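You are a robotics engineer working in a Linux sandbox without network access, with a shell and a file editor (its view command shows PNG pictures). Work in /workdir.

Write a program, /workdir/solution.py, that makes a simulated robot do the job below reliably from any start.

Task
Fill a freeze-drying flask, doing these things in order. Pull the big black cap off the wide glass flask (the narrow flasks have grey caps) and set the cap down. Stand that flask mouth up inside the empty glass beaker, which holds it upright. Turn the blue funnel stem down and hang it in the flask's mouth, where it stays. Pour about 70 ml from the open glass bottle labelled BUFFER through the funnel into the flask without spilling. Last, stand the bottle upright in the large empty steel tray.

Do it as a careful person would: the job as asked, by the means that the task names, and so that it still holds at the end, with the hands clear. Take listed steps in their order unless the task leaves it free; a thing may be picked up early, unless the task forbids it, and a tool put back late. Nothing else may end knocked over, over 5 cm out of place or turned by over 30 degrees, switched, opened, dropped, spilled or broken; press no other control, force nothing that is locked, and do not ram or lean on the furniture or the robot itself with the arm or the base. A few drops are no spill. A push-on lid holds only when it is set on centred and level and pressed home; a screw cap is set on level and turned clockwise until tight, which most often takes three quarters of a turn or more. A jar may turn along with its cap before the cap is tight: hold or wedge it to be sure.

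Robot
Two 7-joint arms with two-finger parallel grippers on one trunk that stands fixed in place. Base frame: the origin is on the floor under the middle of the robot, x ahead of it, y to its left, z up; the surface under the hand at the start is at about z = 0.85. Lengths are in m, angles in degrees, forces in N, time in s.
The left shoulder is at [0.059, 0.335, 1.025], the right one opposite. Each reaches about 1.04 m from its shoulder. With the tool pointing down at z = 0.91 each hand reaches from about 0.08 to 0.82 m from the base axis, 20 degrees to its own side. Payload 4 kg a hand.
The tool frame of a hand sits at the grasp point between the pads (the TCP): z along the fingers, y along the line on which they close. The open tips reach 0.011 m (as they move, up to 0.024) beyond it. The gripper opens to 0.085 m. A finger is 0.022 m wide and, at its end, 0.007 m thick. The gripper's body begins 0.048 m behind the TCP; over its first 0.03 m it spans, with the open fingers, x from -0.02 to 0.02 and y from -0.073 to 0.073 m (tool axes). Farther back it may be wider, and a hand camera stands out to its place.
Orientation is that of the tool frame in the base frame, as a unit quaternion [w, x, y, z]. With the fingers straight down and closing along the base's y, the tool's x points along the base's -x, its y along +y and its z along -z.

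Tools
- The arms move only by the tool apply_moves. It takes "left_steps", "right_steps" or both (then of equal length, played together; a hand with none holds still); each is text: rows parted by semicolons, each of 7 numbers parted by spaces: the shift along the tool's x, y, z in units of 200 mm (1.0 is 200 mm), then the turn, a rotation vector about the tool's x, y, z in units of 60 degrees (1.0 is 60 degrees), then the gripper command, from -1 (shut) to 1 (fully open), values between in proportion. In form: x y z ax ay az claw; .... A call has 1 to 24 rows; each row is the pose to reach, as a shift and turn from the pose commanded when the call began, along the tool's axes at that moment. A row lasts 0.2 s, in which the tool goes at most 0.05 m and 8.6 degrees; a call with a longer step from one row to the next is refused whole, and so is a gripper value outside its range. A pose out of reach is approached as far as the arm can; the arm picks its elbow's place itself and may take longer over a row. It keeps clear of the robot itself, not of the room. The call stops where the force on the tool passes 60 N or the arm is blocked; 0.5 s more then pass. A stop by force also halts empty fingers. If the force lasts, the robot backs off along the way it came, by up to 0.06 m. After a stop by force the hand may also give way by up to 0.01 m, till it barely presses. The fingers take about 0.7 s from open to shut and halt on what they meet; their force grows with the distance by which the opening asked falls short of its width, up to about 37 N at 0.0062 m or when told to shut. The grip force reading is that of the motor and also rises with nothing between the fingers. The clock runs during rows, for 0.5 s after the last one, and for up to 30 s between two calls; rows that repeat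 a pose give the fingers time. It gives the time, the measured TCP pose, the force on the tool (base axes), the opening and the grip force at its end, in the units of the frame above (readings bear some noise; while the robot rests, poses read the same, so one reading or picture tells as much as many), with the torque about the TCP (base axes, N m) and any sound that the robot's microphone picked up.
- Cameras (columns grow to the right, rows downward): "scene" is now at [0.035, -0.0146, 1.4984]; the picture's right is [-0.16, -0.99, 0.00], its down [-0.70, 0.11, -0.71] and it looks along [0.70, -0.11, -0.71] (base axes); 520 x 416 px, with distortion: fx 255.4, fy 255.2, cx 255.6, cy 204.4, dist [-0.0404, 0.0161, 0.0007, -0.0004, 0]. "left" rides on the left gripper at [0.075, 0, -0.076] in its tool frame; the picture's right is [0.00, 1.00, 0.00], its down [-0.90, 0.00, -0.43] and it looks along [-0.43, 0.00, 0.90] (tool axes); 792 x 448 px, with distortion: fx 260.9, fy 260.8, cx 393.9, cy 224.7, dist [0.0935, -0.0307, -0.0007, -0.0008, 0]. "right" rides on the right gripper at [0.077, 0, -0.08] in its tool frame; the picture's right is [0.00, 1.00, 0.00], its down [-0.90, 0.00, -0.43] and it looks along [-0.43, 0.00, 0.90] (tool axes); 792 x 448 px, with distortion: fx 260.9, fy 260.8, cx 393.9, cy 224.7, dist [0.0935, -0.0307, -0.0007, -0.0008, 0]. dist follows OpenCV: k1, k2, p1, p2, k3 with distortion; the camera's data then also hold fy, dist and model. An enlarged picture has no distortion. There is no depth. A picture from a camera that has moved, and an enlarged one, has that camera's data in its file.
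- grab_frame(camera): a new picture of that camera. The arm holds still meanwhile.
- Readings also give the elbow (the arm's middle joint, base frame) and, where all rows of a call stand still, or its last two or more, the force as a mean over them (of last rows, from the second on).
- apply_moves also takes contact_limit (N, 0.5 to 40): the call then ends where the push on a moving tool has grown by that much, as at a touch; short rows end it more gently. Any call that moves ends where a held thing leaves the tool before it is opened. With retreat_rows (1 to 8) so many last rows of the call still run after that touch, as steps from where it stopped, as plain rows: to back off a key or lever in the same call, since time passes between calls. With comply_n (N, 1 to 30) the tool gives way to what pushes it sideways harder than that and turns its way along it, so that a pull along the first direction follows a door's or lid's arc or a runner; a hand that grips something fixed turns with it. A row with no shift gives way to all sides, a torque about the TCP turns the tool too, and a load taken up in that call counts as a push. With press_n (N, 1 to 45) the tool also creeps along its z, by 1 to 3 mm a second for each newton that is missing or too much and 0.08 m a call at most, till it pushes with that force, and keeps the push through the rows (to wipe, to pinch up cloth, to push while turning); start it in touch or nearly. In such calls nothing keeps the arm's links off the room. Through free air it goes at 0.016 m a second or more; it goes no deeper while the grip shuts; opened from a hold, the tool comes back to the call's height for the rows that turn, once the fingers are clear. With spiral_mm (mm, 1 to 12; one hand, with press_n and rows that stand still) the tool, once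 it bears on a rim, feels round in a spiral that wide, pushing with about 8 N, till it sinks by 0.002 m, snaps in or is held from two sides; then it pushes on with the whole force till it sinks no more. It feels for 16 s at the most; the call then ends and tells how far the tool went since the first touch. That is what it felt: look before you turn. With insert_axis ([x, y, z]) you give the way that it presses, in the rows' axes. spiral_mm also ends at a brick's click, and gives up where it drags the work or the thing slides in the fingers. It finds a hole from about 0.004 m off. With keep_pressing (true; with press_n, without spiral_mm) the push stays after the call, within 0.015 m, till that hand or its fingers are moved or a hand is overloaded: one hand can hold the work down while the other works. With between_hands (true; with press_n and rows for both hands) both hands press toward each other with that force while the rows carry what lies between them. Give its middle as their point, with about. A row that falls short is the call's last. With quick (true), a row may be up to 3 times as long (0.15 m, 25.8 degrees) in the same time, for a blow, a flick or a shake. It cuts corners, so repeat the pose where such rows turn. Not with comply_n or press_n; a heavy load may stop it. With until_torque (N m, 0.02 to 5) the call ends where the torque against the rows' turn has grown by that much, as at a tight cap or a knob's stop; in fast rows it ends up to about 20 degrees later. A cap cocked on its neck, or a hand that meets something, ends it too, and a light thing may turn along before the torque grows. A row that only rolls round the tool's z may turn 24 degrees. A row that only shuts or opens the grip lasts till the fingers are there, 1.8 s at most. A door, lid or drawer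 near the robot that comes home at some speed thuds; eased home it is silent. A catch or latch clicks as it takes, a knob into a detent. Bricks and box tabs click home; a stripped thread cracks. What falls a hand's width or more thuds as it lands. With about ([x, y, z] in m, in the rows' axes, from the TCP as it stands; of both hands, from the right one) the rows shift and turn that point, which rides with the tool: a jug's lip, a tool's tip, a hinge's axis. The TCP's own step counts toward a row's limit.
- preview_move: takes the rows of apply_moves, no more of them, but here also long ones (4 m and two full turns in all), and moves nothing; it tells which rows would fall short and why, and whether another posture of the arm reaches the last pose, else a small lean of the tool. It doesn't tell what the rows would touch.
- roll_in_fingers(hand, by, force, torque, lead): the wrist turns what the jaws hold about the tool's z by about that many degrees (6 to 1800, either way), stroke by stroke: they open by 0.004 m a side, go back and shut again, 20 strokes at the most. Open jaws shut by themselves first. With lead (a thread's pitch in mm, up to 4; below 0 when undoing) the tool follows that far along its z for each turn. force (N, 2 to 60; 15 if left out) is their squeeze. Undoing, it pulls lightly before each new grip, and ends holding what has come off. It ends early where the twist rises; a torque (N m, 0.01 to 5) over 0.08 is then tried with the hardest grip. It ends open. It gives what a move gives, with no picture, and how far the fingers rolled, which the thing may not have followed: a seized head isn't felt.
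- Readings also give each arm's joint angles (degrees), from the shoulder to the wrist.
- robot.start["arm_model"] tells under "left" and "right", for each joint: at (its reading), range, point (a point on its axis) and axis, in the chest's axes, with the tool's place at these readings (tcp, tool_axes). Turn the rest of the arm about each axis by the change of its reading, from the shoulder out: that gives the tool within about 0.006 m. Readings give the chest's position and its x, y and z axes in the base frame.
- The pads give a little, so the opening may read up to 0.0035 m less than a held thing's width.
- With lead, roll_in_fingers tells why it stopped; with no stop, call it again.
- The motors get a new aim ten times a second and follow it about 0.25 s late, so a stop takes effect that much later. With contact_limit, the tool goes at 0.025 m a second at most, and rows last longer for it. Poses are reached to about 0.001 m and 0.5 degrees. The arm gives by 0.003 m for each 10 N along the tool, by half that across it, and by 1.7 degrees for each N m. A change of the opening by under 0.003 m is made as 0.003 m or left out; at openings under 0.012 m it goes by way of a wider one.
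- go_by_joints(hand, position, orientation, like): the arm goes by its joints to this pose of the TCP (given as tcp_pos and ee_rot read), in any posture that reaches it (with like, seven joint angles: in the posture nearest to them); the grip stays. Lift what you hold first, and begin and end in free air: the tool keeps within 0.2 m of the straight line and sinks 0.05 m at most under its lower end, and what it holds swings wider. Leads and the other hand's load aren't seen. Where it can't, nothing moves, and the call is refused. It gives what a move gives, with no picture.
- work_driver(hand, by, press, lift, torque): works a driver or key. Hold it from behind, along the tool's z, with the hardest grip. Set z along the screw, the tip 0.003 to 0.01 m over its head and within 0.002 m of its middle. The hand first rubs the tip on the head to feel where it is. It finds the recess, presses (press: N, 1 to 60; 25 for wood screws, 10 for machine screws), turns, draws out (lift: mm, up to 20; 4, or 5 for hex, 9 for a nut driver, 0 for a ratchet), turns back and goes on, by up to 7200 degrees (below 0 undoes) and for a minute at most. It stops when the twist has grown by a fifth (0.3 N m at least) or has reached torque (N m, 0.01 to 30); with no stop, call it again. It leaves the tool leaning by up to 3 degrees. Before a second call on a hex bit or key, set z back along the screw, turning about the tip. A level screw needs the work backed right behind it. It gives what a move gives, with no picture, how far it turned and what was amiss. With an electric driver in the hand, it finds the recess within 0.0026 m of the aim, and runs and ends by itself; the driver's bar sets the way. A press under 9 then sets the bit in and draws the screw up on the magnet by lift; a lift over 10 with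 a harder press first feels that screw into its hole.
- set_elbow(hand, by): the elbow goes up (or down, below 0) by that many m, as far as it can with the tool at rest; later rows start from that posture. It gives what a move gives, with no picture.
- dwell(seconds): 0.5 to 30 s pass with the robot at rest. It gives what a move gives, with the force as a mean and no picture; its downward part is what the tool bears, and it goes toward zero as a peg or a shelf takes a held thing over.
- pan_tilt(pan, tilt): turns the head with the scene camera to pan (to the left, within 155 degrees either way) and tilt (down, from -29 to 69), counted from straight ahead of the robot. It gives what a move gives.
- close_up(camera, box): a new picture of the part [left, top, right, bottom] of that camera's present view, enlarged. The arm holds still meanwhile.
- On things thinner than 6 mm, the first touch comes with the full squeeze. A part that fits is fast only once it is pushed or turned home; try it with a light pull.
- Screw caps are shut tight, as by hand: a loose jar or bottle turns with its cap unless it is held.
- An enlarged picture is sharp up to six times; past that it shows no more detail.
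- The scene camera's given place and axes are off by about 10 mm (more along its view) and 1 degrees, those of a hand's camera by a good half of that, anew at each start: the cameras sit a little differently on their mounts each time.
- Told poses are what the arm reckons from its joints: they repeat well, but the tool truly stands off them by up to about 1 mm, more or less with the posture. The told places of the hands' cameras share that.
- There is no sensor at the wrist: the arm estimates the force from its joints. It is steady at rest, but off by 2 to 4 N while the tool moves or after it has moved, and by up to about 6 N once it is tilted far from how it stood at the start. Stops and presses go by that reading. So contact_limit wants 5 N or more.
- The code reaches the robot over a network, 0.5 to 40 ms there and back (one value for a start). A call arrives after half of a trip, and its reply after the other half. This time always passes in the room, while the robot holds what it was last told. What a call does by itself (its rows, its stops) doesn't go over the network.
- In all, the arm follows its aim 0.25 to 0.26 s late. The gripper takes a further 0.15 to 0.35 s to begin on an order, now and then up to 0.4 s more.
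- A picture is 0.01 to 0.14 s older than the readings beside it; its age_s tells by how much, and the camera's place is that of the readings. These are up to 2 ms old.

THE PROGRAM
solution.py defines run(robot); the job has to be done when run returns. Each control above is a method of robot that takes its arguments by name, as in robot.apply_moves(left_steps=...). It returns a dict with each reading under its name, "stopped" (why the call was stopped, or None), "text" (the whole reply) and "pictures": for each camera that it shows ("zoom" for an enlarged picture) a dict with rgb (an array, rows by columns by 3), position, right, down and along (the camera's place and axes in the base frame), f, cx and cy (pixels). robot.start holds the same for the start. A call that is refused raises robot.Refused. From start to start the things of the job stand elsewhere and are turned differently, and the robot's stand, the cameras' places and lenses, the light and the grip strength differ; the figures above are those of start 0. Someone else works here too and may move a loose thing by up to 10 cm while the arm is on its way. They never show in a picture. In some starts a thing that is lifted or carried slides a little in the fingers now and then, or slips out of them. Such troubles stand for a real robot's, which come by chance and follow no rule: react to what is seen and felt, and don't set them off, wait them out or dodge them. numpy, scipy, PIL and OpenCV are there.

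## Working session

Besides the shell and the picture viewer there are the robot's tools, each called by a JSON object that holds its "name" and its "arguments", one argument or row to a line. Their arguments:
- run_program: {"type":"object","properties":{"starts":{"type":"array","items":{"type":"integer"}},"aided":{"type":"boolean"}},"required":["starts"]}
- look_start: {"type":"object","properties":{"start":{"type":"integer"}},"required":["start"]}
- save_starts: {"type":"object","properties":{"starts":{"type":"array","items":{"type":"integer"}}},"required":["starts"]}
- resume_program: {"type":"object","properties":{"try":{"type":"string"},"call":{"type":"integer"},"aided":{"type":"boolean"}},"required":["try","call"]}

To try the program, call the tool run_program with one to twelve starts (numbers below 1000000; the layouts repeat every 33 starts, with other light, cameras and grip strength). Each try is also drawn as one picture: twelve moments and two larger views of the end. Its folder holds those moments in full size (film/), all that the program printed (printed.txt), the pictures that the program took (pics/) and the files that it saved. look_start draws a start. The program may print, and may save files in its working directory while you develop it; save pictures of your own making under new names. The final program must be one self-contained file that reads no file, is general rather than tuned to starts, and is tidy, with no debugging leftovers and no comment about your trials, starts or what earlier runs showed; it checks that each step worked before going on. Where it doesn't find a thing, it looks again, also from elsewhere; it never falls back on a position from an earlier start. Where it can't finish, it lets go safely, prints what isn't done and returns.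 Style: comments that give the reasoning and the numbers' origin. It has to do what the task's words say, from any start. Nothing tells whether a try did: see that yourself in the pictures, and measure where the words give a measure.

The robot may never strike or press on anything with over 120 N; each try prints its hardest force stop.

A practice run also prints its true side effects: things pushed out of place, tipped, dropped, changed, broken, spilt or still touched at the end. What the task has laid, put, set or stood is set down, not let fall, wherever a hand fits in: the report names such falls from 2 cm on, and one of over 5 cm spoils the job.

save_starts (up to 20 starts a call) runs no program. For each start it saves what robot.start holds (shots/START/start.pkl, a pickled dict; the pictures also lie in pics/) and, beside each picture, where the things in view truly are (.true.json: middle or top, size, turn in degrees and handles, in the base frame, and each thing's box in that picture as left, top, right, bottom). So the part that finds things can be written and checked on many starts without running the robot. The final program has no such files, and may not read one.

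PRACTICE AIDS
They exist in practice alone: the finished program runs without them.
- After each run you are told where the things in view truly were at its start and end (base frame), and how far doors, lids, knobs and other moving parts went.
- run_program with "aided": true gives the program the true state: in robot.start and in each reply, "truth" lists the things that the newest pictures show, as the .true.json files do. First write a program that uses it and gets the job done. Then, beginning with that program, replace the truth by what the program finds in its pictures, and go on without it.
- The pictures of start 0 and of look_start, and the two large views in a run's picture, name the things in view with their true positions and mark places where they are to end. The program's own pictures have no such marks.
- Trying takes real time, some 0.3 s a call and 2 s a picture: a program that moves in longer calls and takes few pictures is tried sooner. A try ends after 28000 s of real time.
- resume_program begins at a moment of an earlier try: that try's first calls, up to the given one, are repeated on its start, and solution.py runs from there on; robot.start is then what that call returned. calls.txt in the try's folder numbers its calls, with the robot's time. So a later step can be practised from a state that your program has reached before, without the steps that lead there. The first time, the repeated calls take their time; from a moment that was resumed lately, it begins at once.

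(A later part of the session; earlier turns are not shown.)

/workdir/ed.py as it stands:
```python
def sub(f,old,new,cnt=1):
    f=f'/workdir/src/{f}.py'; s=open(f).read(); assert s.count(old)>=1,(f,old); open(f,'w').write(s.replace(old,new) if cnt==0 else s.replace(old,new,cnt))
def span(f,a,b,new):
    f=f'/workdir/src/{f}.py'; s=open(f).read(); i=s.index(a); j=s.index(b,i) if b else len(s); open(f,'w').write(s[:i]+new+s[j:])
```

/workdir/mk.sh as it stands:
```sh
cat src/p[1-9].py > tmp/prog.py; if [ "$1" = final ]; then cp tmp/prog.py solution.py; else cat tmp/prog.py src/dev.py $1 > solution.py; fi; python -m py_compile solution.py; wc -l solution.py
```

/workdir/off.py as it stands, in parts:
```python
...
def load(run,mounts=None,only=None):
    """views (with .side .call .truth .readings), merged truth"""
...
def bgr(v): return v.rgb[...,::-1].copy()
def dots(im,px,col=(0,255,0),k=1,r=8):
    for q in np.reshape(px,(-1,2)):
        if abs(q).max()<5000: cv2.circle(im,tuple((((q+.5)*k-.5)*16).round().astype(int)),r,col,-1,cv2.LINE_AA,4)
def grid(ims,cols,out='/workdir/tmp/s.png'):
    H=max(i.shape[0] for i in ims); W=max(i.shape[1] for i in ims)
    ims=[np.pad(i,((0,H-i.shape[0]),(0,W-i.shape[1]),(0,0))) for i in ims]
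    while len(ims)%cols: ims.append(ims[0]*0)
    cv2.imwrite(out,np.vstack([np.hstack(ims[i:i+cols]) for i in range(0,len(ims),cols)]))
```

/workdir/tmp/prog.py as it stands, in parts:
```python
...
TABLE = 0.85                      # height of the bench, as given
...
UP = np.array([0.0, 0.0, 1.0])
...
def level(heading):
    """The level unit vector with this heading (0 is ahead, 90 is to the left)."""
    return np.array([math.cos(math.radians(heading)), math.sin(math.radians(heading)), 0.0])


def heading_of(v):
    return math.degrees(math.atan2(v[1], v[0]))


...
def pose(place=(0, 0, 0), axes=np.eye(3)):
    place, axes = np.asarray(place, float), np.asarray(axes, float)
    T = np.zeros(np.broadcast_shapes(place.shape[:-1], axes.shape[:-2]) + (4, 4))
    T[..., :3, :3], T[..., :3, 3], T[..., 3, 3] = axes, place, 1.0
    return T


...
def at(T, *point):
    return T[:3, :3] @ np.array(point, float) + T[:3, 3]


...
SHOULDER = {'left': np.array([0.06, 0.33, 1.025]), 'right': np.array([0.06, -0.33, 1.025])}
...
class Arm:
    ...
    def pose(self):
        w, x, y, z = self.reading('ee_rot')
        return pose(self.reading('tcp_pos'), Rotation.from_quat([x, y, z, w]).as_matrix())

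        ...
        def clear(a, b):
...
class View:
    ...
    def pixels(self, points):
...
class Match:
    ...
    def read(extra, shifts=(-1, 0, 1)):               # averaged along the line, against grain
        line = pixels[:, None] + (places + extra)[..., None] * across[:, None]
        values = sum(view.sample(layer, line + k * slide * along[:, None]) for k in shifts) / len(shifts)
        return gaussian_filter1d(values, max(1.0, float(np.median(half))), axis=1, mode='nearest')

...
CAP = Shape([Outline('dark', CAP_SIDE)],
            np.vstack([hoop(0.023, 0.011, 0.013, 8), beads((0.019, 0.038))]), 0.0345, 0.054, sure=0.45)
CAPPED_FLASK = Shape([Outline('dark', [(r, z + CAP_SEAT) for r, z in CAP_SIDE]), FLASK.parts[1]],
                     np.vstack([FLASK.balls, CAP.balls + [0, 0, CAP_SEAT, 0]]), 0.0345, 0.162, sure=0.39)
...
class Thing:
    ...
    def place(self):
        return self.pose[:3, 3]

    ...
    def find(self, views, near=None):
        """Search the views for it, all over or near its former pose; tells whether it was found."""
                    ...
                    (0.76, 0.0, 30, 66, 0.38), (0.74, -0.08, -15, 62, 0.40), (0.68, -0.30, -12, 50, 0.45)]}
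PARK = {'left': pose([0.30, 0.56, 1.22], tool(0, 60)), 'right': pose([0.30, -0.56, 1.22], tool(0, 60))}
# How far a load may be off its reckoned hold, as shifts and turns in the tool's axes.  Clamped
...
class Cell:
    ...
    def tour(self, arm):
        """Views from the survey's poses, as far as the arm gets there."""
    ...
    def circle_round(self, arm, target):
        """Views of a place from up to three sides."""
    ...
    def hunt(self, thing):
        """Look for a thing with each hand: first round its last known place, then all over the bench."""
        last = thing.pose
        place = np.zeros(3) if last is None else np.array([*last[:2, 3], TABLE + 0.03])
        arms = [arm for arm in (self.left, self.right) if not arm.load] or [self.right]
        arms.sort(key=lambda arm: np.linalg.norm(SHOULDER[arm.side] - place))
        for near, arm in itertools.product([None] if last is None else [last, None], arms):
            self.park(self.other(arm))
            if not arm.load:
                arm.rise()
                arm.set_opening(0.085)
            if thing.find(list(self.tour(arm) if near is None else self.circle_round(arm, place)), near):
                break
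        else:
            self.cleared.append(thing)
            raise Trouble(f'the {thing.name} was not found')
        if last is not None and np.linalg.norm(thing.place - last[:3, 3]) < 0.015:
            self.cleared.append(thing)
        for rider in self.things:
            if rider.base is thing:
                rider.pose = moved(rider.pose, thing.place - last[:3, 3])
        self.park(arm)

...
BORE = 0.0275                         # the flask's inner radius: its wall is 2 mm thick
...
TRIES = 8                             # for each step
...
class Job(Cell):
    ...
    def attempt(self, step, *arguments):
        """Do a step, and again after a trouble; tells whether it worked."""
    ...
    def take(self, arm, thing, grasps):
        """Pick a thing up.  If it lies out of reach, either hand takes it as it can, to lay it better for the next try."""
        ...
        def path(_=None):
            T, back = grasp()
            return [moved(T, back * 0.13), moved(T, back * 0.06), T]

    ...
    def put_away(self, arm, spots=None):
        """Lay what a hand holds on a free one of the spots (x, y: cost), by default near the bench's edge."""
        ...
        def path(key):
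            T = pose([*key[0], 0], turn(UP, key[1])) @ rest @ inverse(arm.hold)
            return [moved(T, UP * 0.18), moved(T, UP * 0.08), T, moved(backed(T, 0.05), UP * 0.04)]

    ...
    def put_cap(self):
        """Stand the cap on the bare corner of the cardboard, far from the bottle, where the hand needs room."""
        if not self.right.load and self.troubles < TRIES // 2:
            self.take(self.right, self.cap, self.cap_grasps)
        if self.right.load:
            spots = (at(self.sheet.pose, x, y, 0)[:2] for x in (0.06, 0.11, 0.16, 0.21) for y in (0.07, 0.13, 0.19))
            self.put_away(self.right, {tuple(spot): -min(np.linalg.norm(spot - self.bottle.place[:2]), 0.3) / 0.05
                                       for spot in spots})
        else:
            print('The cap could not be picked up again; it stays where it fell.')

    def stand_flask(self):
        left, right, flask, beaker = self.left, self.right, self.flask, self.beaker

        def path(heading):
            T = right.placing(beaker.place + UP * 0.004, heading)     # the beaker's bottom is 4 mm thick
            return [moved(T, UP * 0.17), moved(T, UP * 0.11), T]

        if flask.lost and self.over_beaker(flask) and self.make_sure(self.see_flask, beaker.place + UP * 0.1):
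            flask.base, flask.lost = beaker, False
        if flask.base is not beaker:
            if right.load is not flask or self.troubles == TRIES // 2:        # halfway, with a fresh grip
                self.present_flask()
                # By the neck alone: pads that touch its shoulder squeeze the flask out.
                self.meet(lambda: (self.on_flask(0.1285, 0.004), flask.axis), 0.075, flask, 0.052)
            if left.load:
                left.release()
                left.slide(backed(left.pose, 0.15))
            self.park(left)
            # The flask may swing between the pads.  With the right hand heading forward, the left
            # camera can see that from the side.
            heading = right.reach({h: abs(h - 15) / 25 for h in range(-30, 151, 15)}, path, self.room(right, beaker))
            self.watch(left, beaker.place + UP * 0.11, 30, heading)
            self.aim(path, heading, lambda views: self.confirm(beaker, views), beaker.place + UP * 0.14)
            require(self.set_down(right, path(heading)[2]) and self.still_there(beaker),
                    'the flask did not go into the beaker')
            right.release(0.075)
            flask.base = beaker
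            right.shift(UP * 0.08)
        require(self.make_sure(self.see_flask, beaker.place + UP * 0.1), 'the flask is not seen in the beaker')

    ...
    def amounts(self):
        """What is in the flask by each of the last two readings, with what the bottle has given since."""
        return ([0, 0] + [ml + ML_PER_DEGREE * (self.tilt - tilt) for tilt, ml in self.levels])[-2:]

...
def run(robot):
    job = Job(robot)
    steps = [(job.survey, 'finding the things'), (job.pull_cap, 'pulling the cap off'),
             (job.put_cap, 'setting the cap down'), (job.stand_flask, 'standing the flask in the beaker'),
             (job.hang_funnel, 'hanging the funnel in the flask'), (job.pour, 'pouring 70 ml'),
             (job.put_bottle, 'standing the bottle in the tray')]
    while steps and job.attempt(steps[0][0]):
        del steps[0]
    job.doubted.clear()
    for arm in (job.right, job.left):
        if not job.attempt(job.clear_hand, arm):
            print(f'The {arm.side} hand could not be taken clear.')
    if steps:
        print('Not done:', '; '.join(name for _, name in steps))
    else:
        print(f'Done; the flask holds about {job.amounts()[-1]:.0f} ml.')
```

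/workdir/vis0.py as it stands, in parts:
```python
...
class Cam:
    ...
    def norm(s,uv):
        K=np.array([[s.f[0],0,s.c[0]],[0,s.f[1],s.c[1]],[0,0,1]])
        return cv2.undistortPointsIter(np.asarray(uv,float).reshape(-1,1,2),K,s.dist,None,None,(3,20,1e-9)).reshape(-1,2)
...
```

View /workdir/runs/024_start1325/film.png

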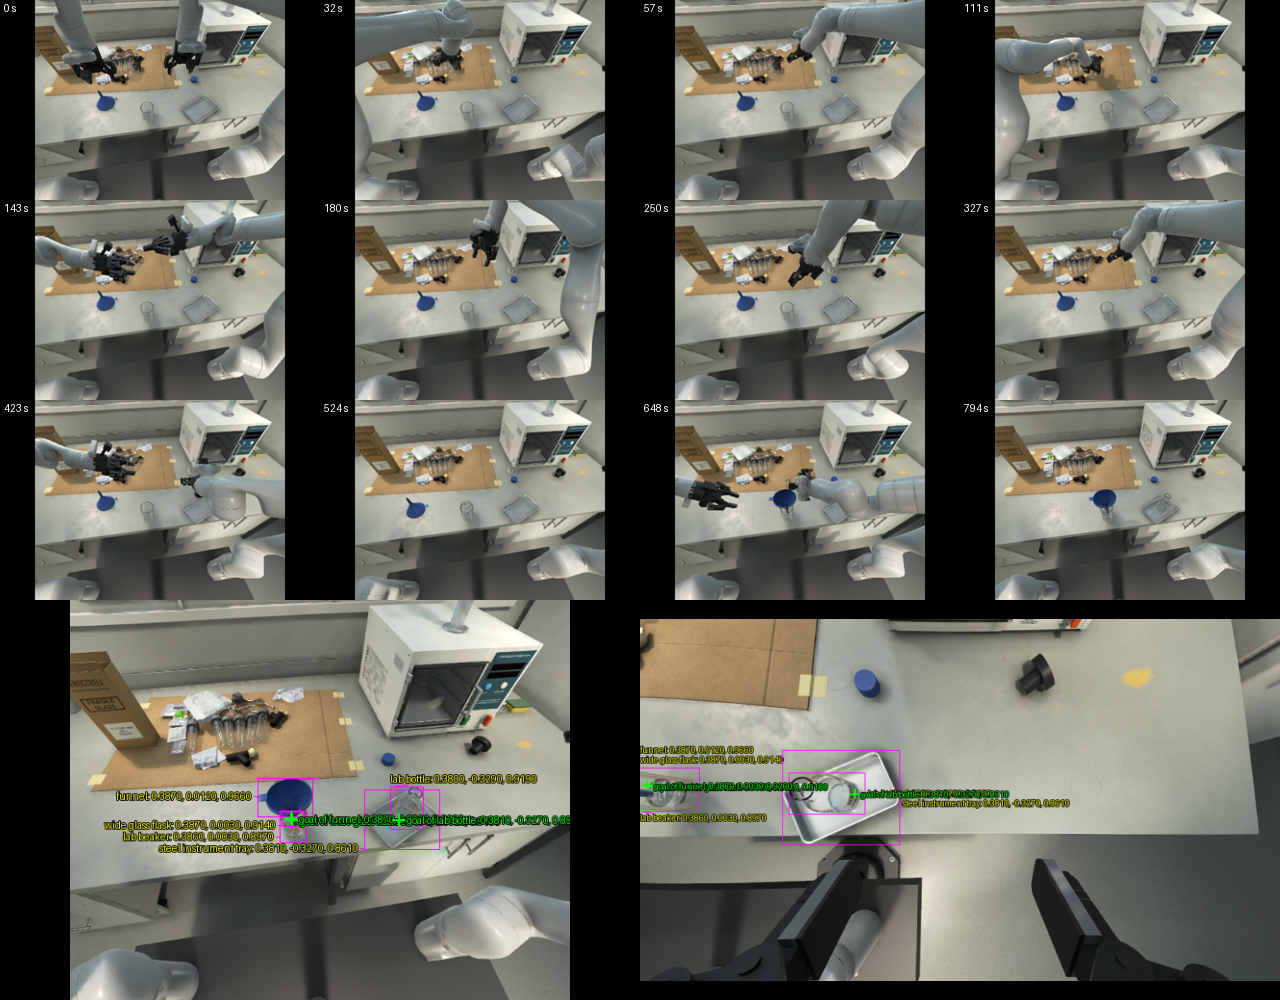

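```bash
cd /workdir; python show.py 024_start1325 46 84 | grep -v "^   f.*CAP fit<settle<<genexp" ; python show.py 024_start1325 58 160 -o | grep CAP | head -30; echo; python show.py 024_start1328 52 100 | cut -c1-170
```

```text
46 go_by r t129 [ 0.479 -0.147  1.231] g0.0853 F [ 2 -4  2]  
47 apply r t131 [ 0.479 -0.147  1.23 ] g0.0603 F [ 2 -4  2]  
   f22 CAPPED_FLASK fit<<genexp<best_of [48, 49] s [0.45 0.39] c [1.1 0.2] d [0.1 0.8 4.1] 6.7° err 
   f23 CAPPED_FLASK fit<<genexp<best_of [48, 49] s [0.45 0.4 ] c [1.1 0.2] d [0.2 1.8 3.4] 1.4° err 
   f24 CAPPED_FLASK fit<<genexp<best_of [48, 49] s [0.45 0.4 ] c [1.1 0.2] d [0.1 2.4 2.3] 9.5° err 
50 apply r t135 [ 0.481 -0.078  1.219] g0.0603 F [ 2 -4  3]  
   f25 CAPPED_FLASK fit<<genexp<best_of [51, 52] s [0.51 0.41] c [1.2 0.2] d [-0.  -0.4  0.5] 7.9° err 
   f26 CAPPED_FLASK fit<<genexp<best_of [51, 52] s [0.51 0.43] c [1.2 0.2] d [-0.2 -0.3 -0.5] 0.2° err 
   f27 CAPPED_FLASK fit<<genexp<best_of [51, 52] s [0.51 0.46] c [1.2 0.2] d [ 0.1 -0.3 -1.4] 7.6° err 
53 apply r t138 [ 0.48  -0.019  1.209] g0.0603 F [ 2 -5  2]  
54 apply r t140 [ 0.48  -0.02   1.209] g0.0351 F [ 3 -5  2]  
55 apply r t142 [ 0.481 -0.038  1.231] g0.0000 F [ 3 -5  2] stopped in row 8 (right hand): the held  pop, thud
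56 dwell r t143 [ 0.481 -0.038  1.231] g0.0000 F [ 3 -5  2]  
   f28 FLASK fit<<genexp<best_of [57] s [0.56 0.4 ] c [1.  0.2] d [-0.2  0.4  1.4] 7.6° err 
   f29 FLASK fit<<genexp<best_of [57] s [0.56 0.39] c [1.  0.2] d [-0.   0.6  0.4] 0.4° err 
   f30 FLASK fit<<genexp<best_of [57] s [0.56 0.4 ] c [1.  0.2] d [-0.1  0.8 -0.4] 8.3° err 
58 apply r t144 [ 0.481 -0.071  1.269] g0.0000 F [ 2 -4  4]  
59 go_by l t149 [0.3   0.559 1.22 ] g0.0580 F [ 0 -1  0]  
60 apply r t151 [ 0.481 -0.071  1.268] g0.0853 F [ 3 -5  4]  
61 go_by r t153 [ 0.4   -0.147  1.096] g0.0853 F [ 1 -2  2]  
63 go_by r t161 [ 0.38  -0.006  1.13 ] g0.0853 F [ 2 -1  0]  
65 go_by r t165 [ 0.438 -0.001  1.09 ] g0.0853 F [ 1 -1  2]  
66 go_by r t169 [ 0.532 -0.094  1.131] g0.0853 F [0 0 2]  
68 apply r t180 [ 0.532 -0.094  1.131] g0.0853 F [0 0 2]  
69 go_by r t184 [ 0.34 -0.42  1.16] g0.0853 F [ 1 -2  2]  
71 go_by r t185 [ 0.372 -0.23   1.136] g0.0853 F [ 2 -1  1]  
73 go_by r t189 [ 0.557 -0.181  1.071] g0.0853 F [ 1 -3  2]  
75 go_by r t192 [ 0.711 -0.292  1.187] g0.0853 F [ 3 -3  1]  
76 go_by r t195 [ 0.615 -0.083  1.086] g0.0853 F [ 2 -1  1]  
78 go_by r t198 [ 0.578 -0.054  1.056] g0.0853 F [ 2 -2  1]  
79 go_by r t201 [ 0.554 -0.03   1.092] g0.0853 F [ 3 -2  1]  
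81 go_by r t204 [ 0.415 -0.244  1.085] g0.0853 F [ 4 -2  3]  
83 apply r t218 [ 0.415 -0.244  1.085] g0.0853 F [ 4 -2  3]  
84 go_by r t222 [ 0.57  -0.001  1.19 ] g0.0853 F [ 1 -2  2]  
   f31 CAP fit<settle<<genexp [62, 64, 67] s [0.2] c [3.] d [ 1.8  4.8 -8.5] 1.8° err 
   f68 CAP fit<settle<<genexp [62, 64, 67] s [0.37] c [1.9] d [ 5.4 11.6  0.3] 5.6° err 
   f78 CAP fit<settle<<genexp [62, 64, 67] s [0.43] c [2.] d [11.5  2.5 -4.1] 12.6° err 
   f111 CAP fit<settle<<genexp [86, 89, 91] s [0.15] c [2.8] d [ 6.   3.5 -4.6] 1.3° err 
   f113 CAP fit<settle<<genexp [86, 89, 91] s [0.31] c [2.5] d [ 1.1 -1.3  0.3] 12.8° err 
   f151 CAP fit<settle<<genexp [86, 89, 91] s [0.32] c [2.] d [-0.8 11.5  1.7] 6.8° err 
   f197 CAP fit<settle<<genexp [110, 113] s [0.3] c [2.] d [9.8 2.3 3.3] 11.9° err 
   f207 CAP fit<settle<<genexp [132, 135, 138] s [0.19] c [3.] d [-1.   1.1 -1.8] 5.2° err 
   f221 CAP fit<settle<<genexp [132, 135, 138] s [0.32] c [2.6] d [1.3 7.2 0.8] 2.9° err 
   f234 CAP fit<settle<<genexp [132, 135, 138] s [0.37] c [2.6] d [12.2  5.9 -1.9] 9.9° err 

   f150 CAPPED_FLASK fit<<genexp<best_of [51, 52] s [0.49 0.37] c [1.1 0.2] d [ 0.1 -0.9  0. ] 8.3° err 
   f151 CAPPED_FLASK fit<<genexp<best_of [51, 52] s [0.5  0.37] c [1.1 0.2] d [ 0.  -0.7 -0.7] 0.3° err 
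   f152 CAPPED_FLASK fit<<genexp<best_of [51, 52] s [0.56 0.4 ] c [1.2 0.1] d [-0.7 -1.6 -3.3] 6.0° err 
53 apply r t150 [ 0.479 -0.018  1.208] g0.0604 F [-2  0 -1]  
54 apply r t152 [ 0.479 -0.018  1.209] g0.0352 F [ 1  0 -2]  
55 apply r t154 [ 0.48  -0.041  1.236] g0.0352 F [-1  0 -1]  pop
   f153 FLASK fit<<genexp<best_of [56] s [0.47 0.54] c [1.  0.2] d [-0.4 -1.8  2. ] 5.3° err 
   f154 FLASK fit<<genexp<best_of [56] s [0.49 0.47] c [1.  0.1] d [0.6 2.8 3.2] 1.7° err 
   f155 FLASK fit<<genexp<best_of [56] s [0.25 0.53] c [1.  0.2] d [-0.4 -2.7  0. ] 5.9° err 
57 apply r t156 [ 0.48  -0.074  1.274] g0.0352 F [ 0  2 -2]  
58 go_by r t164 [ 0.796 -0.068  1.082] g0.0352 F [ 0  1 -2]  
   f156 BEAKER fit<settle<confirm [59] s [0. 0.] c [0. 0.] d [0. 0. 0.] 0.0° err 
   f157 FUNNEL fit<settle<confirm [59] s [0.] c [0.] d [0. 0. 0.] 0.0° err 
   f158 BOTTLE fit<settle<confirm [59] s [0. 0.] c [0. 0.] d [0. 0. 0.] 0.0° err 
60 apply r t166 [ 0.796 -0.068  1.006] g0.0228 F [ 0 -1 -2] stopped in row 4 (right hand): the held  thud
61 dwell r t167 [ 0.796 -0.068  1.006] g0.0000 F [-1 -1 -1]  
62 go_by l t172 [0.3  0.56 1.22] g0.0580 F [ 2  1 -1]  
63 apply r t172 [ 0.795 -0.068  1.04 ] g0.0000 F [ 0  0 -1]  
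64 apply r t174 [ 0.795 -0.068  1.04 ] g0.0852 F [ 1  0 -1]  
65 go_by r t177 [ 0.643 -0.122  1.096] g0.0852 F [-1  0 -3]  
67 go_by r t181 [0.634 0.057 1.131] g0.0852 F [ 0  0 -1]  
68 go_by r t184 [0.633 0.07  1.046] g0.0852 F [ 0  0 -1]  
   f159 CAP fit<settle<<genexp [66, 69] s [0.68] c [2.] d [ 3.8 -2.4 -2.5] 1.4° err 
70 go_by r t190 [ 0.579 -0.37   1.213] g0.0852 F [ 1  0 -1]  
71 go_by r t195 [ 0.3  -0.56  1.22] g0.0852 F [ 0  0 -1]  
72 go_by r t198 [ 0.75  -0.154  1.021] g0.0852 F [ 0  0 -1]  
73 apply r t199 [ 0.75  -0.155  1.022] g0.0852 F [ 0  0 -2]  
   f175 CAP fit<settle<find [74] s [0.57] c [1.] d [-0.4  0.5 -0.1] 0.0° err 
   f176 CAP fit<settle<<genexp [74] s [0.58] c [1.] d [-0.3 -1.3 -0.2] 0.0° err 
   f180 BEAKER fit<settle<confirm [74] s [0. 0.] c [0. 0.] d [0. 0. 0.] 0.0° err 
   f181 FUNNEL fit<settle<confirm [74] s [0.] c [0.] d [0. 0. 0.] 0.0° err 
   f182 BOTTLE fit<settle<confirm [74] s [0. 0.] c [0. 0.] d [0. 0. 0.] 0.0° err 
75 apply r t201 [ 0.785 -0.109  0.94 ] g0.0852 F [ 0 -2  1]  
   f183 CAP fit<settle<find [76] s [0.62] c [1.] d [ 0.  -0.1  0. ] 0.0° err 
   f184 CAP fit<settle<<genexp [76] s [0.62] c [1.] d [-1.9 -0.1  0.1] 0.0° err 
   f188 BEAKER fit<settle<confirm [76] s [0. 0.] c [0. 0.] d [0. 0. 0.] 0.0° err 
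   f189 FUNNEL fit<settle<confirm [76] s [0.] c [0.] d [0. 0. 0.] 0.0° err 
   f190 BOTTLE fit<settle<confirm [76] s [0. 0.] c [0. 0.] d [0. 0. 0.] 0.0° err 
77 apply r t205 [ 0.813 -0.073  0.874] g0.0852 F [ 0 -1 -1]  
78 apply r t207 [ 0.813 -0.074  0.874] g0.0689 F [0 0 1]  
79 apply r t209 [ 0.813 -0.073  0.904] g0.0585 F [-1  0 -1] stopped in row 4 (right hand): the held  
80 dwell r t210 [ 0.814 -0.073  0.905] g0.0355 F [-1  0 -1]  
81 apply r t212 [ 0.814 -0.073  0.905] g0.0355 F [-1  0  0] stopped in row 3 (right hand): the force 
82 apply r t214 [ 0.814 -0.073  0.905] g0.0852 F [-1  0 -1]  
83 apply r t216 [ 0.814 -0.073  1.041] g0.0852 F [ 0  0 -2]  
84 apply r t217 [ 0.814 -0.073  1.041] g0.0852 F [ 1  0 -2]  
85 go_by r t220 [ 0.66  -0.127  1.096] g0.0852 F [-1  0 -1]  
87 go_by r t223 [ 0.735 -0.276  1.061] g0.0852 F [-1  0 -1]  
88 go_by r t226 [0.65  0.065 1.046] g0.0852 F [-1  2 -1]  
   f191 CAP fit<settle<<genexp [86, 89] s [0.67] c [2.] d [ 2.8 -1.4 -3.2] 1.7° err 
90 go_by r t233 [ 0.588 -0.374  1.219] g0.0852 F [-1 -1  0]  
91 go_by r t237 [ 0.3  -0.56  1.22] g0.0852 F [-2  1 -1]  
92 go_by r t240 [ 0.573 -0.42   1.18 ] g0.0852 F [-1  0 -1]  
93 go_by r t242 [ 0.711 -0.073  1.021] g0.0852 F [ 0 -1 -2]  
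94 apply r t243 [ 0.711 -0.074  1.022] g0.0852 F [ 0 -1 -2]  
   f207 CAP fit<settle<find [95] s [0.61] c [1.] d [ 0.6 -0.1 -0.1] 0.0° err 
   f208 CAP fit<settle<<genexp [95] s [0.62] c [1.] d [-1.2 -2.  -0. ] 0.0° err 
   f212 BEAKER fit<settle<confirm [95] s [0. 0.] c [0. 0.] d [0. 0. 0.] 0.0° err 
   f213 FUNNEL fit<settle<confirm [95] s [0.] c [0.] d [0. 0. 0.] 0.0° err 
   f214 BOTTLE fit<settle<confirm [95] s [0. 0.] c [0. 0.] d [0. 0. 0.] 0.0° err 
96 apply r t245 [ 0.769 -0.074  0.939] g0.0852 F [ 1  0 -1]  
   f215 CAP fit<settle<find [97] s [0.62] c [1.] d [-1.4  1.2  0. ] 0.0° err 
   f216 CAP fit<settle<<genexp [97] s [0.62] c [1.] d [-1.4 -0.6  0. ] 0.0° err 
   f220 BEAKER fit<settle<confirm [97] s [0. 0.] c [0. 0.] d [0. 0. 0.] 0.0° err 
   f221 FUNNEL fit<settle<confirm [97] s [0.] c [0.] d [0. 0. 0.] 0.0° err 
   f222 BOTTLE fit<settle<confirm [97] s [0. 0.] c [0. 0.] d [0. 0. 0.] 0.0° err 
98 apply r t249 [ 0.813 -0.071  0.874] g0.0852 F [-1 -2 -1]  
99 apply r t251 [ 0.813 -0.071  0.875] g0.0692 F [-1 -1  0]  
100 apply r t252 [ 0.813 -0.071  0.906] g0.0692 F [-1  0 -2]  
```

```bash
cd /workdir; S=300 python show.py 024_start1325 -f 78 234 68; python - <<'EOF'
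import pickle,numpy as np
L=pickle.load(open('runs/024_start1325/log.pkl','rb')); F=L[0]['fits']
for j in (68,78,113,151,197,221,234): print(j,F[j]['T'][:3,3].round(3),F[j]['T'][:3,2].round(2),F[j]['scores'],F[j]['cover'])
EOF
ls runs/024_start1325/film runs/024_start1325/pics | head -30; cat off.py; cat mock.py | head -70
```

```text
68 [0.69  0.155 0.906] [ 0.07 -0.07 -1.  ] [0.36585526] [1.94555556]
78 [0.715 0.173 0.887] [-0.63 -0.66 -0.41] [0.42820631] [1.96407837]
113 [ 0.307 -0.065  0.881] [-0.98 -0.01  0.22] [0.31055249] [2.50892857]
151 [0.695 0.168 0.856] [ 0.12 -0.02  0.99] [0.32012681] [2.]
197 [0.666 0.148 0.888] [ 0.75 -0.66  0.07] [0.2999564] [1.97321429]
221 [0.676 0.154 0.887] [1.   0.04 0.02] [0.32136836] [2.56862745]
234 [0.715 0.175 0.889] [-0.6  -0.69 -0.42] [0.36796567] [2.58653846]
runs/024_start1325/film:
00_0s.png
01_32s.png
02_57s.png
03_111s.png
04_143s.png
05_180s.png
06_250s.png
07_327s.png
08_423s.png
09_524s.png
10_648s.png
11_794s.png

runs/024_start1325/pics:
000_left.json
000_left.png
000_right.json
000_right.png
000_scene.json
000_scene.png
004_left.json
004_left.png
006_left.json
006_left.png
009_left.json
009_left.png
011_left.json
011_left.png
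014_left.json
"""offline access to logged runs"""
import sys,pickle,glob,numpy as np,cv2,math,os
sys.path.insert(0,'/workdir/tmp')
os.system('cat /workdir/src/p[1-9].py > /workdir/tmp/prog.py')
import prog as P
from prog import *
np.set_printoptions(precision=4,suppress=True,linewidth=200)
class R:
    Refused=Exception
    def __init__(s,start): s.start=start
    def grab_frame(s,camera): return {'pictures':{camera:s.pic}}
    def close_up(s,camera,box): return {'pictures':{'zoom':s.pic}}
def load(run,mounts=None,only=None):
    """views (with .side .call .truth .readings), merged truth"""
    L=pickle.load(open(f'/workdir/runs/{run}/log.pkl','rb')); rb=R(L[0]['reply']); cell=Cell(rb); V=[]; truth={}
    if mounts: cell.left.mount,cell.right.mount=mounts['left'],mounts['right']
    for i,e in enumerate(L):
        if 'left_tcp_pos' in e['reply']: cell.readings=e['reply']
        for t in e['reply'].get('truth') or []:
            if 'centre' in t: truth[t['name']]=t
        if e['call'] in('grab_frame','close_up') and (only is None or i+1 in only):
            pic=dict(list(e['pictures'].values())[0]); pic['rgb']=cv2.imdecode(pic['rgb'],1); rb.pic=pic
            arm=getattr(cell,e['kw']['camera']); v=cell.look(arm); v.side=arm.side; v.call=i+1; v.truth=dict(truth); v.readings=cell.readings; v.tool=arm.pose; v.gap=arm.gap; v.zoom=e['call']=='close_up'; V.append(v)
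    return V,truth
def bgr(v): return v.rgb[...,::-1].copy()
def dots(im,px,col=(0,255,0),k=1,r=8):
    for q in np.reshape(px,(-1,2)):
        if abs(q).max()<5000: cv2.circle(im,tuple((((q+.5)*k-.5)*16).round().astype(int)),r,col,-1,cv2.LINE_AA,4)
def grid(ims,cols,out='/workdir/tmp/s.png'):
    H=max(i.shape[0] for i in ims); W=max(i.shape[1] for i in ims)
    ims=[np.pad(i,((0,H-i.shape[0]),(0,W-i.shape[1]),(0,0))) for i in ims]
    while len(ims)%cols: ims.append(ims[0]*0)
    cv2.imwrite(out,np.vstack([np.hstack(ims[i:i+cols]) for i in range(0,len(ims),cols)]))
"""kinematic stand-in for the robot, for planner tests"""
import sys,pickle,numpy as np
sys.path.insert(0,'/workdir/tmp')
import prog as P
from scipy.spatial.transform import Rotation
class Refused(Exception): pass
class Mock:
    Refused=Refused
    def __init__(s,n,verbose=False):
        s.start=pickle.load(open(f'/workdir/shots/{n}/start.pkl','rb')); s.j={h:np.array(s.start[h+'_joint angles']) for h in('left','right')}
        s.gap={'left':.085,'right':.085}; s.t=0; s.v=verbose; s.calls=0; s.width={'left':0,'right':0}
    def reply(s):
        r={'stopped':None,'time':s.t}; s.calls+=1
        for h in s.j:
            T=P.forward(h,s.j[h])[0]; x,y,z,w=Rotation.from_matrix(T[:3,:3]).as_quat()
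            r.update({h+'_tcp_pos':T[:3,3],h+'_ee_rot':[w,x,y,z],h+'_joint angles':s.j[h],h+'_finger_gap':s.gap[h]})
        return r
    def go_by_joints(s,hand,position,orientation,like):
        s.t+=abs(s.j[hand]-like).max()/20+1; s.j[hand]=np.array(like)
        if s.v: print('   joints',hand,np.round(position,3),np.round(like).astype(int))
        return s.reply()
    def apply_moves(s,left_steps=None,right_steps=None,**kw):
        for h,t in(('left',left_steps),('right',right_steps)):
            if t is None: continue
            T0=P.forward(h,s.j[h])[0]
            for row in t.split(';'):
                r=np.array(row.split(),float); T=T0@P.pose(r[:3]*.2,Rotation.from_rotvec(np.radians(r[3:6]*60)).as_matrix())
                s.j[h]=P.follow(h,s.j[h][None],T[None])[0][0]; s.t+=.2; s.gap[h]=max((r[6]+1)/2*.085,s.width[h] if r[6]<-.99 else 0)
        return s.reply()
    def grab_frame(s,camera): return {'pictures':s.start['pictures']}

import json,glob,time,traceback
def layout(n):
    T={}
    for f in glob.glob(f'/workdir/shots/{n}/pics/*.true.json'):
        for t in json.load(open(f))['things']:
            if 'centre' in t: T[t['name']]=t
    return T
def stub(job,rb,T,rng=None):
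    def xy(n,d): 
        c=np.array(T[n]['centre'][:2]) if n in T else np.array(d)
        return c
    f=xy('wide glass flask',[.76,.07]); sh=f-[.76,.07]
    def survey():
        job.park(job.right)
        for arm in(job.left,job.right):
            n=len(list(job.tour(arm))); job.park(arm)
            if n<6: print('  tour',arm.side,n)
        job.flask.pose=P.pose([*f,0],P.turn(P.UP,-26))@P.pose([-.0595,0,0])@P.RESTS[P.CAPPED_FLASK][0]
        job.sheet.pose=P.pose([.572+sh[0],-.24+sh[1],.854],P.turn(P.UP,-4.4))
        for t,n,d in((job.beaker,'lab beaker',(.45,.05)),(job.funnel,'funnel',(.45,.3)),(job.bottle,'lab bottle',(.5,-.45)),(job.tray,'steel instrument tray',(.4,-.25))):
            t.pose=P.pose([*xy(n,d),.85],P.turn(P.UP,T[n]['yaw'] if n in T else 0))
        job.furnish()
        if rng is not None:
            t=[job.flask,job.beaker,job.beaker,job.funnel,job.bottle,job.tray][rng.integers(6)]; p0=t.pose
            for k in range(100):
                t.pose=P.moved(p0,P.level(rng.uniform(0,360))*rng.uniform(.06,.1))
                if t.place[0]>.335+sh[0] and all(np.linalg.norm((o.place-t.place)[:2])>min(o.shape.radius,.08)+min(t.shape.radius,.08)+.02 for o in job.placed() if o is not t) and min(b.distance(t.place+P.UP*.02) for b in job.furniture+([job.clutter] if t is not job.flask else []))>t.shape.radius+.01: break
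            else: t.pose=p0
            job.note_moved=(t.name,t.place.round(2))
    job.survey=survey; job.look=lambda *a,**k:(job.notes.append(a[1:] and (round(90-float(P.angle_between(P.at(a[0].pose,.077,0,-.08)-a[1],P.UP))),round(P.heading_of(a[1]-P.at(a[0].pose,.077,0,-.08))-P.heading_of(job.right.pose[:3,2])),round(float(np.linalg.norm(P.at(a[0].pose,.077,0,-.08)-a[1])),2))),None)[1]; job.notes=[]; job.confirm=lambda *a:True; job.dose=lambda k:job.look(job.left,job.flask.place+P.UP*.03) or job.right.slide(job.pouring(k,70),job.pouring(k,85),job.pouring(k,100)); job.gauge=lambda *a:True; job.still_there=lambda t:True; job.make_sure=lambda c,t:(job.see_flask(0) if c==job.see_flask else True)
    def see_flask(v): job.flask.pose=P.pose(job.beaker.place+P.UP*.004); return True
    job.see_flask=see_flask; job.see_funnel=lambda v:True
    g=P.Arm.grip
    for arm in(job.left,job.right):
        def grip(thing,width,T,arm=arm): rb.width[arm.side]=width; return g(arm,thing,width,T)
        arm.grip=grip
    job.set_down=lambda arm,T,play=0:arm.slide(T); P.Thing.find=lambda *a:True
    rb.dwell=lambda seconds:rb.reply()
    if hasattr(P,'Gauge'): pass
```

View /workdir/tmp/s.png

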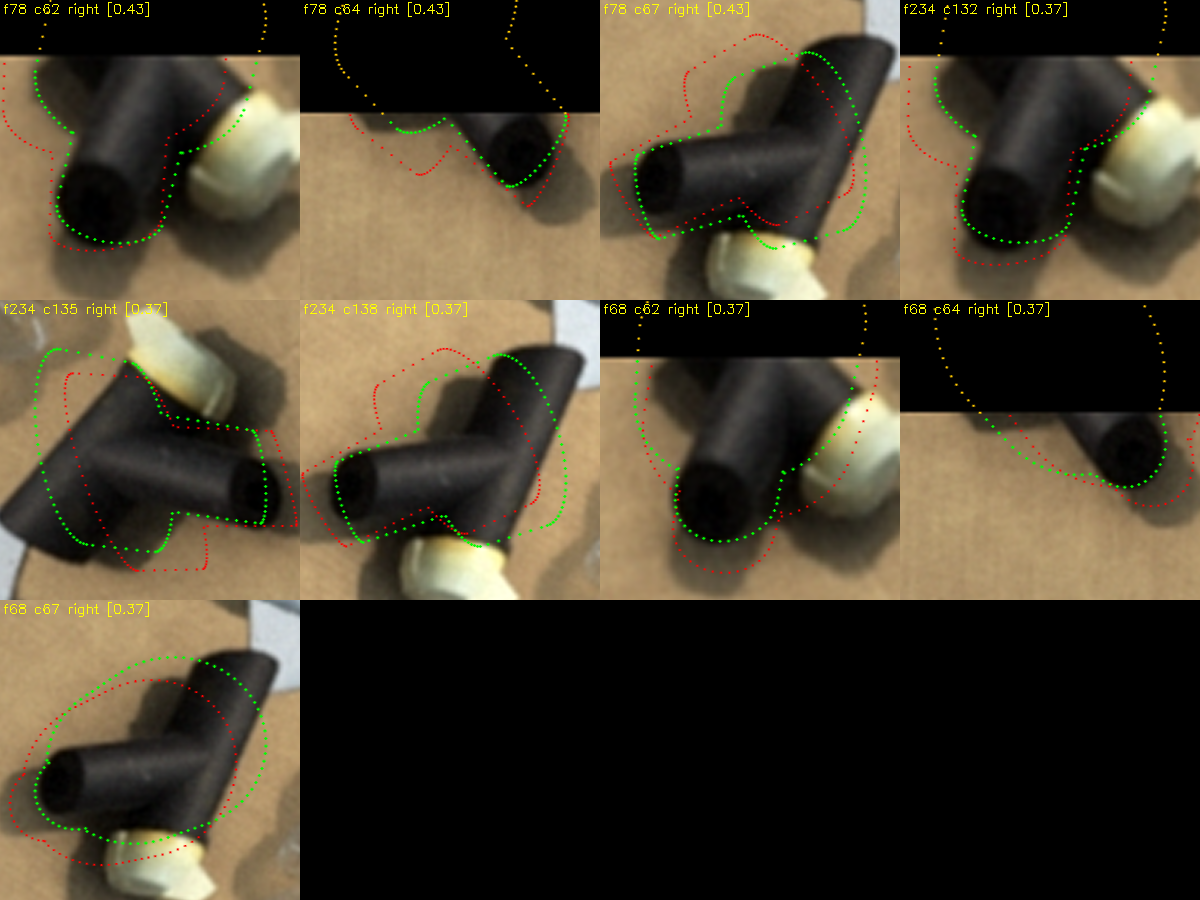

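```bash
cd /workdir; cat > t_cap.py <<'EOF'
import pickle,glob,numpy as np
np.set_printoptions(precision=2,suppress=True,linewidth=200)
for f in sorted(glob.glob('runs/01[89]_*/log.pkl')+glob.glob('runs/02*/log.pkl')):
    L=pickle.load(open(f,'rb')); F=[x for x in L[0].get('fits',[]) if x['name']=='CAP']
    g={}
    for x in F:
        if 'confirm' in x['by']: continue
        k=(x['n'],x['by'][:10]); 
        if x['cover'][0]>.3 and (k not in g or x['scores'][0]>g[k]['scores'][0]): g[k]=x
    if len(g)>1: print(f[5:-8],' '.join(f"{k[0]}{'g' if 'genexp' in k[1] or '<<gen' in k[1] else ''}/{len(x['views'])}:{x['scores'][0]:.2f}" for k,x in g.items()))
EOF
python t_cap.py
```

```text
018_start10 59/2:0.76 69/2:0.66
018_start11 59/2:0.63 69/2:0.65
018_start12 59/2:0.76 69/2:0.64
018_start13 60/2:0.79 70/2:0.70
018_start15 59/2:0.67 70/2:0.66
018_start16 60/2:0.72 70/2:0.63
018_start6 59/2:0.81 70/2:0.62
018_start7 59/2:0.79 69/2:0.61
018_start8 59/2:0.77 69/2:0.56
018_start9 60/2:0.36 70/2:0.61
021_start214 69/2:0.61 73/1:0.63 75/1:0.65 79g/1:0.69 81g/1:0.70 90/1:0.63
023_start11 89/3:0.59 94/1:0.63 96/1:0.73 100g/1:0.79 102g/1:0.75 111/1:0.59
024_start1325 67/3:0.43 91/3:0.32 113/2:0.30 138/3:0.37
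024_start1328 69/2:0.68 74/1:0.58 76/1:0.62 89/2:0.67 95/1:0.62 97/1:0.62 101g/1:0.68 103g/1:0.70 113/1:0.63
```

```bash
cd /workdir; cat > tmp/e2.py <<'EOF'
import sys; sys.path.insert(0,'.')
from ed import *
sub('p4','''0.0345, 0.054, sure=0.45)''','''0.0345, 0.054,
            sure=0.5)                 # the black rubber valves have a like outline, which is worth up to 0.43''')
sub('p5','''PARK = {''','''BENCH_ENDS = [pose([0.5, y, TABLE]) for y in (-0.8, 0.8)]     # beyond the survey; a dropped thing may roll there
PARK = {''')
sub('p5','''        place = np.zeros(3) if last is None else np.array([*last[:2, 3], TABLE + 0.03])
        arms = [arm for arm in (self.left, self.right) if not arm.load] or [self.right]
        arms.sort(key=lambda arm: np.linalg.norm(SHOULDER[arm.side] - place))
        for near, arm in itertools.product([None] if last is None else [last, None], arms):
''','''        arms = [arm for arm in (self.left, self.right) if not arm.load] or [self.right]
        if last is not None and last[1, 3] < 0:       # the nearer hand first
            arms.reverse()
        spots = [None] if last is None else [last, None] + BENCH_ENDS * thing.lost
        for near, arm in itertools.product(spots, arms):
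''')
sub('p5','''            if thing.find(list(self.tour(arm) if near is None else self.circle_round(arm, place)), near):
''','''            views = self.tour(arm) if near is None else self.circle_round(arm, np.array([*near[:2, 3], TABLE + 0.03]))
            if thing.find(list(views), near):
''')
span('p6','''        if not self.right.load and self.troubles < TRIES // 2:''','''    def stand_flask(self):''','''        if not self.right.load:
            self.take(self.right, self.cap, self.cap_grasps)
        spots = (at(self.sheet.pose, x, y, 0)[:2] for x in (0.06, 0.11, 0.16, 0.21) for y in (0.07, 0.13, 0.19))
        self.put_away(self.right, {tuple(spot): -min(np.linalg.norm(spot - self.bottle.place[:2]), 0.3) / 0.05
                                   for spot in spots})

''')
span('p6','''    while steps and job.attempt(steps[0][0]):''',None,'''    undone, stuck = [], False
    for step, name in steps:
        if stuck or not job.attempt(step):
            undone.append(name)
            stuck = step != job.put_cap or bool(job.right.load) or stuck      # a lost cap holds nothing up
    job.doubted.clear()
    for arm in (job.right, job.left):
        if not job.attempt(job.clear_hand, arm):
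            undone.append(f'taking the {arm.side} hand clear')
    if undone:
        print('Not done:', '; '.join(undone))
    else:
        print(f'Done; the flask holds about {job.amounts()[-1]:.0f} ml.')
''')
EOF
python tmp/e2.py; sh mk.sh; python mock.py 5 -dcap 2>&1 | tail -5; cat t_pic.py
```

```text
1986 solution.py
5 ok drop cap right at [ 0.63 -0.06  0.89] axis [-0.2  1.   0. ] Trouble: slip.  t 302 cpu 11 mem 143
from t_lev2 import *
ims=[]
for a in sys.argv[1:]:
    run,ks=a.split(':'); V,T=doses(run)
    for k in map(int,ks.split(',')):
        im=cv2.resize(bgr(V[k]),(360,360)); cv2.putText(im,f'{run} {k} c{V[k].call}',(3,13),0,.45,(0,255,255),1); ims.append(im)
grid(ims,5)
```

```bash
cd /workdir; cat > t_chk.py <<'EOF'
"""last dose picture of logged runs, upright, with 60/70/80 ml ticks"""
from off import *
ims=[]
for run in sys.argv[1:]:
    run=os.path.basename(run.rstrip('/')); L=pickle.load(open(f'runs/{run}/log.pkl','rb')); M=[e['mounts'] for e in L if 'mounts' in e][-1]
    c=[i+1 for i,e in enumerate(L) if e['call']=='close_up' and L[i-1]['call']=='dwell'][-1]
    v=load(run,M,[c])[0][0]; F=L[0]['fits']
    fl=[f for f in F if f['name']=='FLASK' and f['nparts']==1 and f['n']<c][-1]['T'][:3,3]
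    k=300/v.rgb.shape[0]; im=cv2.resize(bgr(v),None,fx=k,fy=k,interpolation=cv2.INTER_AREA); im=cv2.normalize(im,None,0,255,cv2.NORM_MINMAX)
    face=heading_of(v.eye-fl)
    for ml,col in((60,(0,0,255)),(70,(0,255,0)),(80,(0,0,255))):
        h=(ml/1.03+8.6)/(math.pi*BORE**2*1e6)+.0035-.0007
        dots(im,v.pixels(np.array([fl+UP*h+BORE*level(face+a) for a in(-90,-75,-60,-45,-30,0,30,45,60,75,90)])),col,k,r=14)
    if v.pose[2,1]>0: im=im[::-1,::-1].copy()
    cv2.putText(im,run[4:],(3,13),0,.45,(0,255,255),1); ims.append(im)
grid(ims,4)
EOF
python t_chk.py runs/024_*
```

```text
(no output)
```

View /workdir/tmp/s.png

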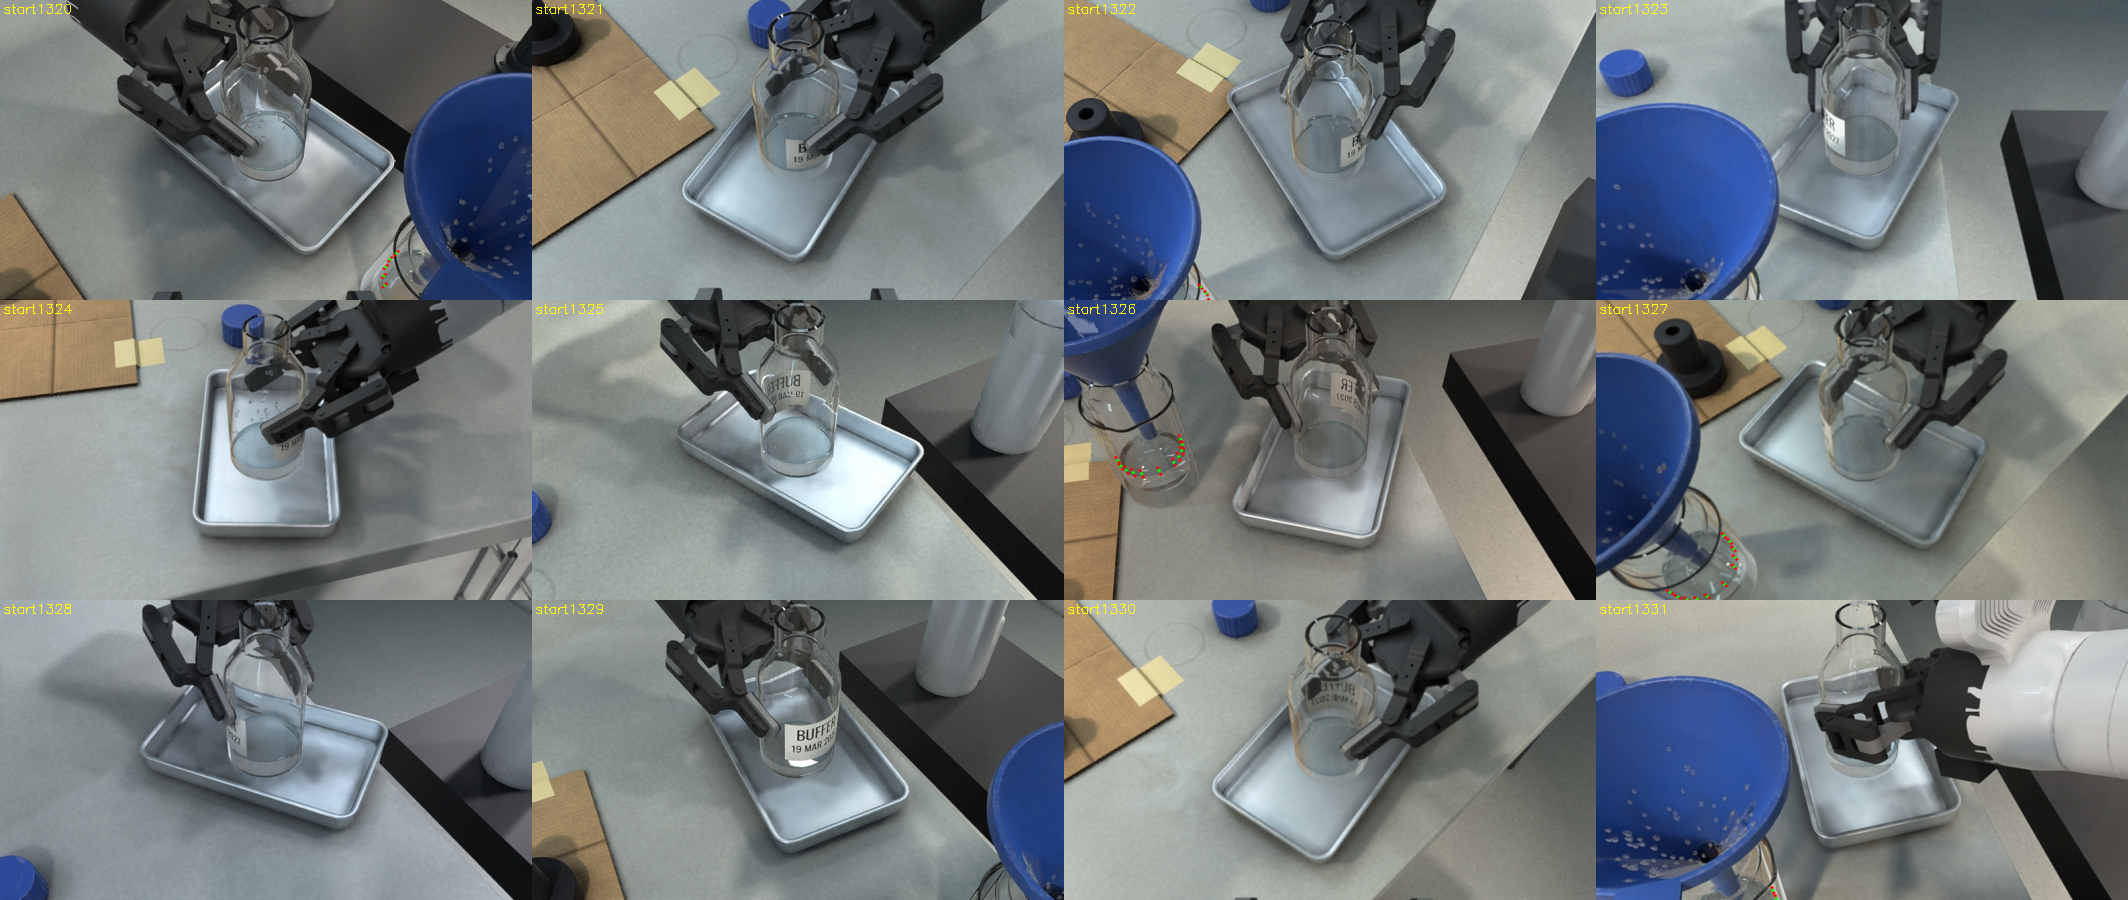

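```bash
cd /workdir; sed -i "s/L\[i-1\]\['call'\]=='dwell'\]/L[i-1]['call']=='dwell' and L[i-1]['kw']['seconds']>3]/; s#k=300/v.rgb.shape\[0\]; im=cv2.resize(bgr(v),None,fx=k,fy=k,interpolation=cv2.INTER_AREA)#k=300/v.rgb.shape[0]; im=cv2.resize(bgr(v),None,fx=k,fy=k,interpolation=cv2.INTER_AREA)#" t_chk.py
python - <<'EOF'
s=open('/workdir/t_chk.py').read()
s=s.replace("    cv2.putText","    w=im.shape[1]; im=im[:,w//2-150:w//2+150].copy()\n    cv2.putText")
open('/workdir/t_chk.py','w').write(s)
EOF
python t_chk.py runs/024_*
```

```text
(no output)
```

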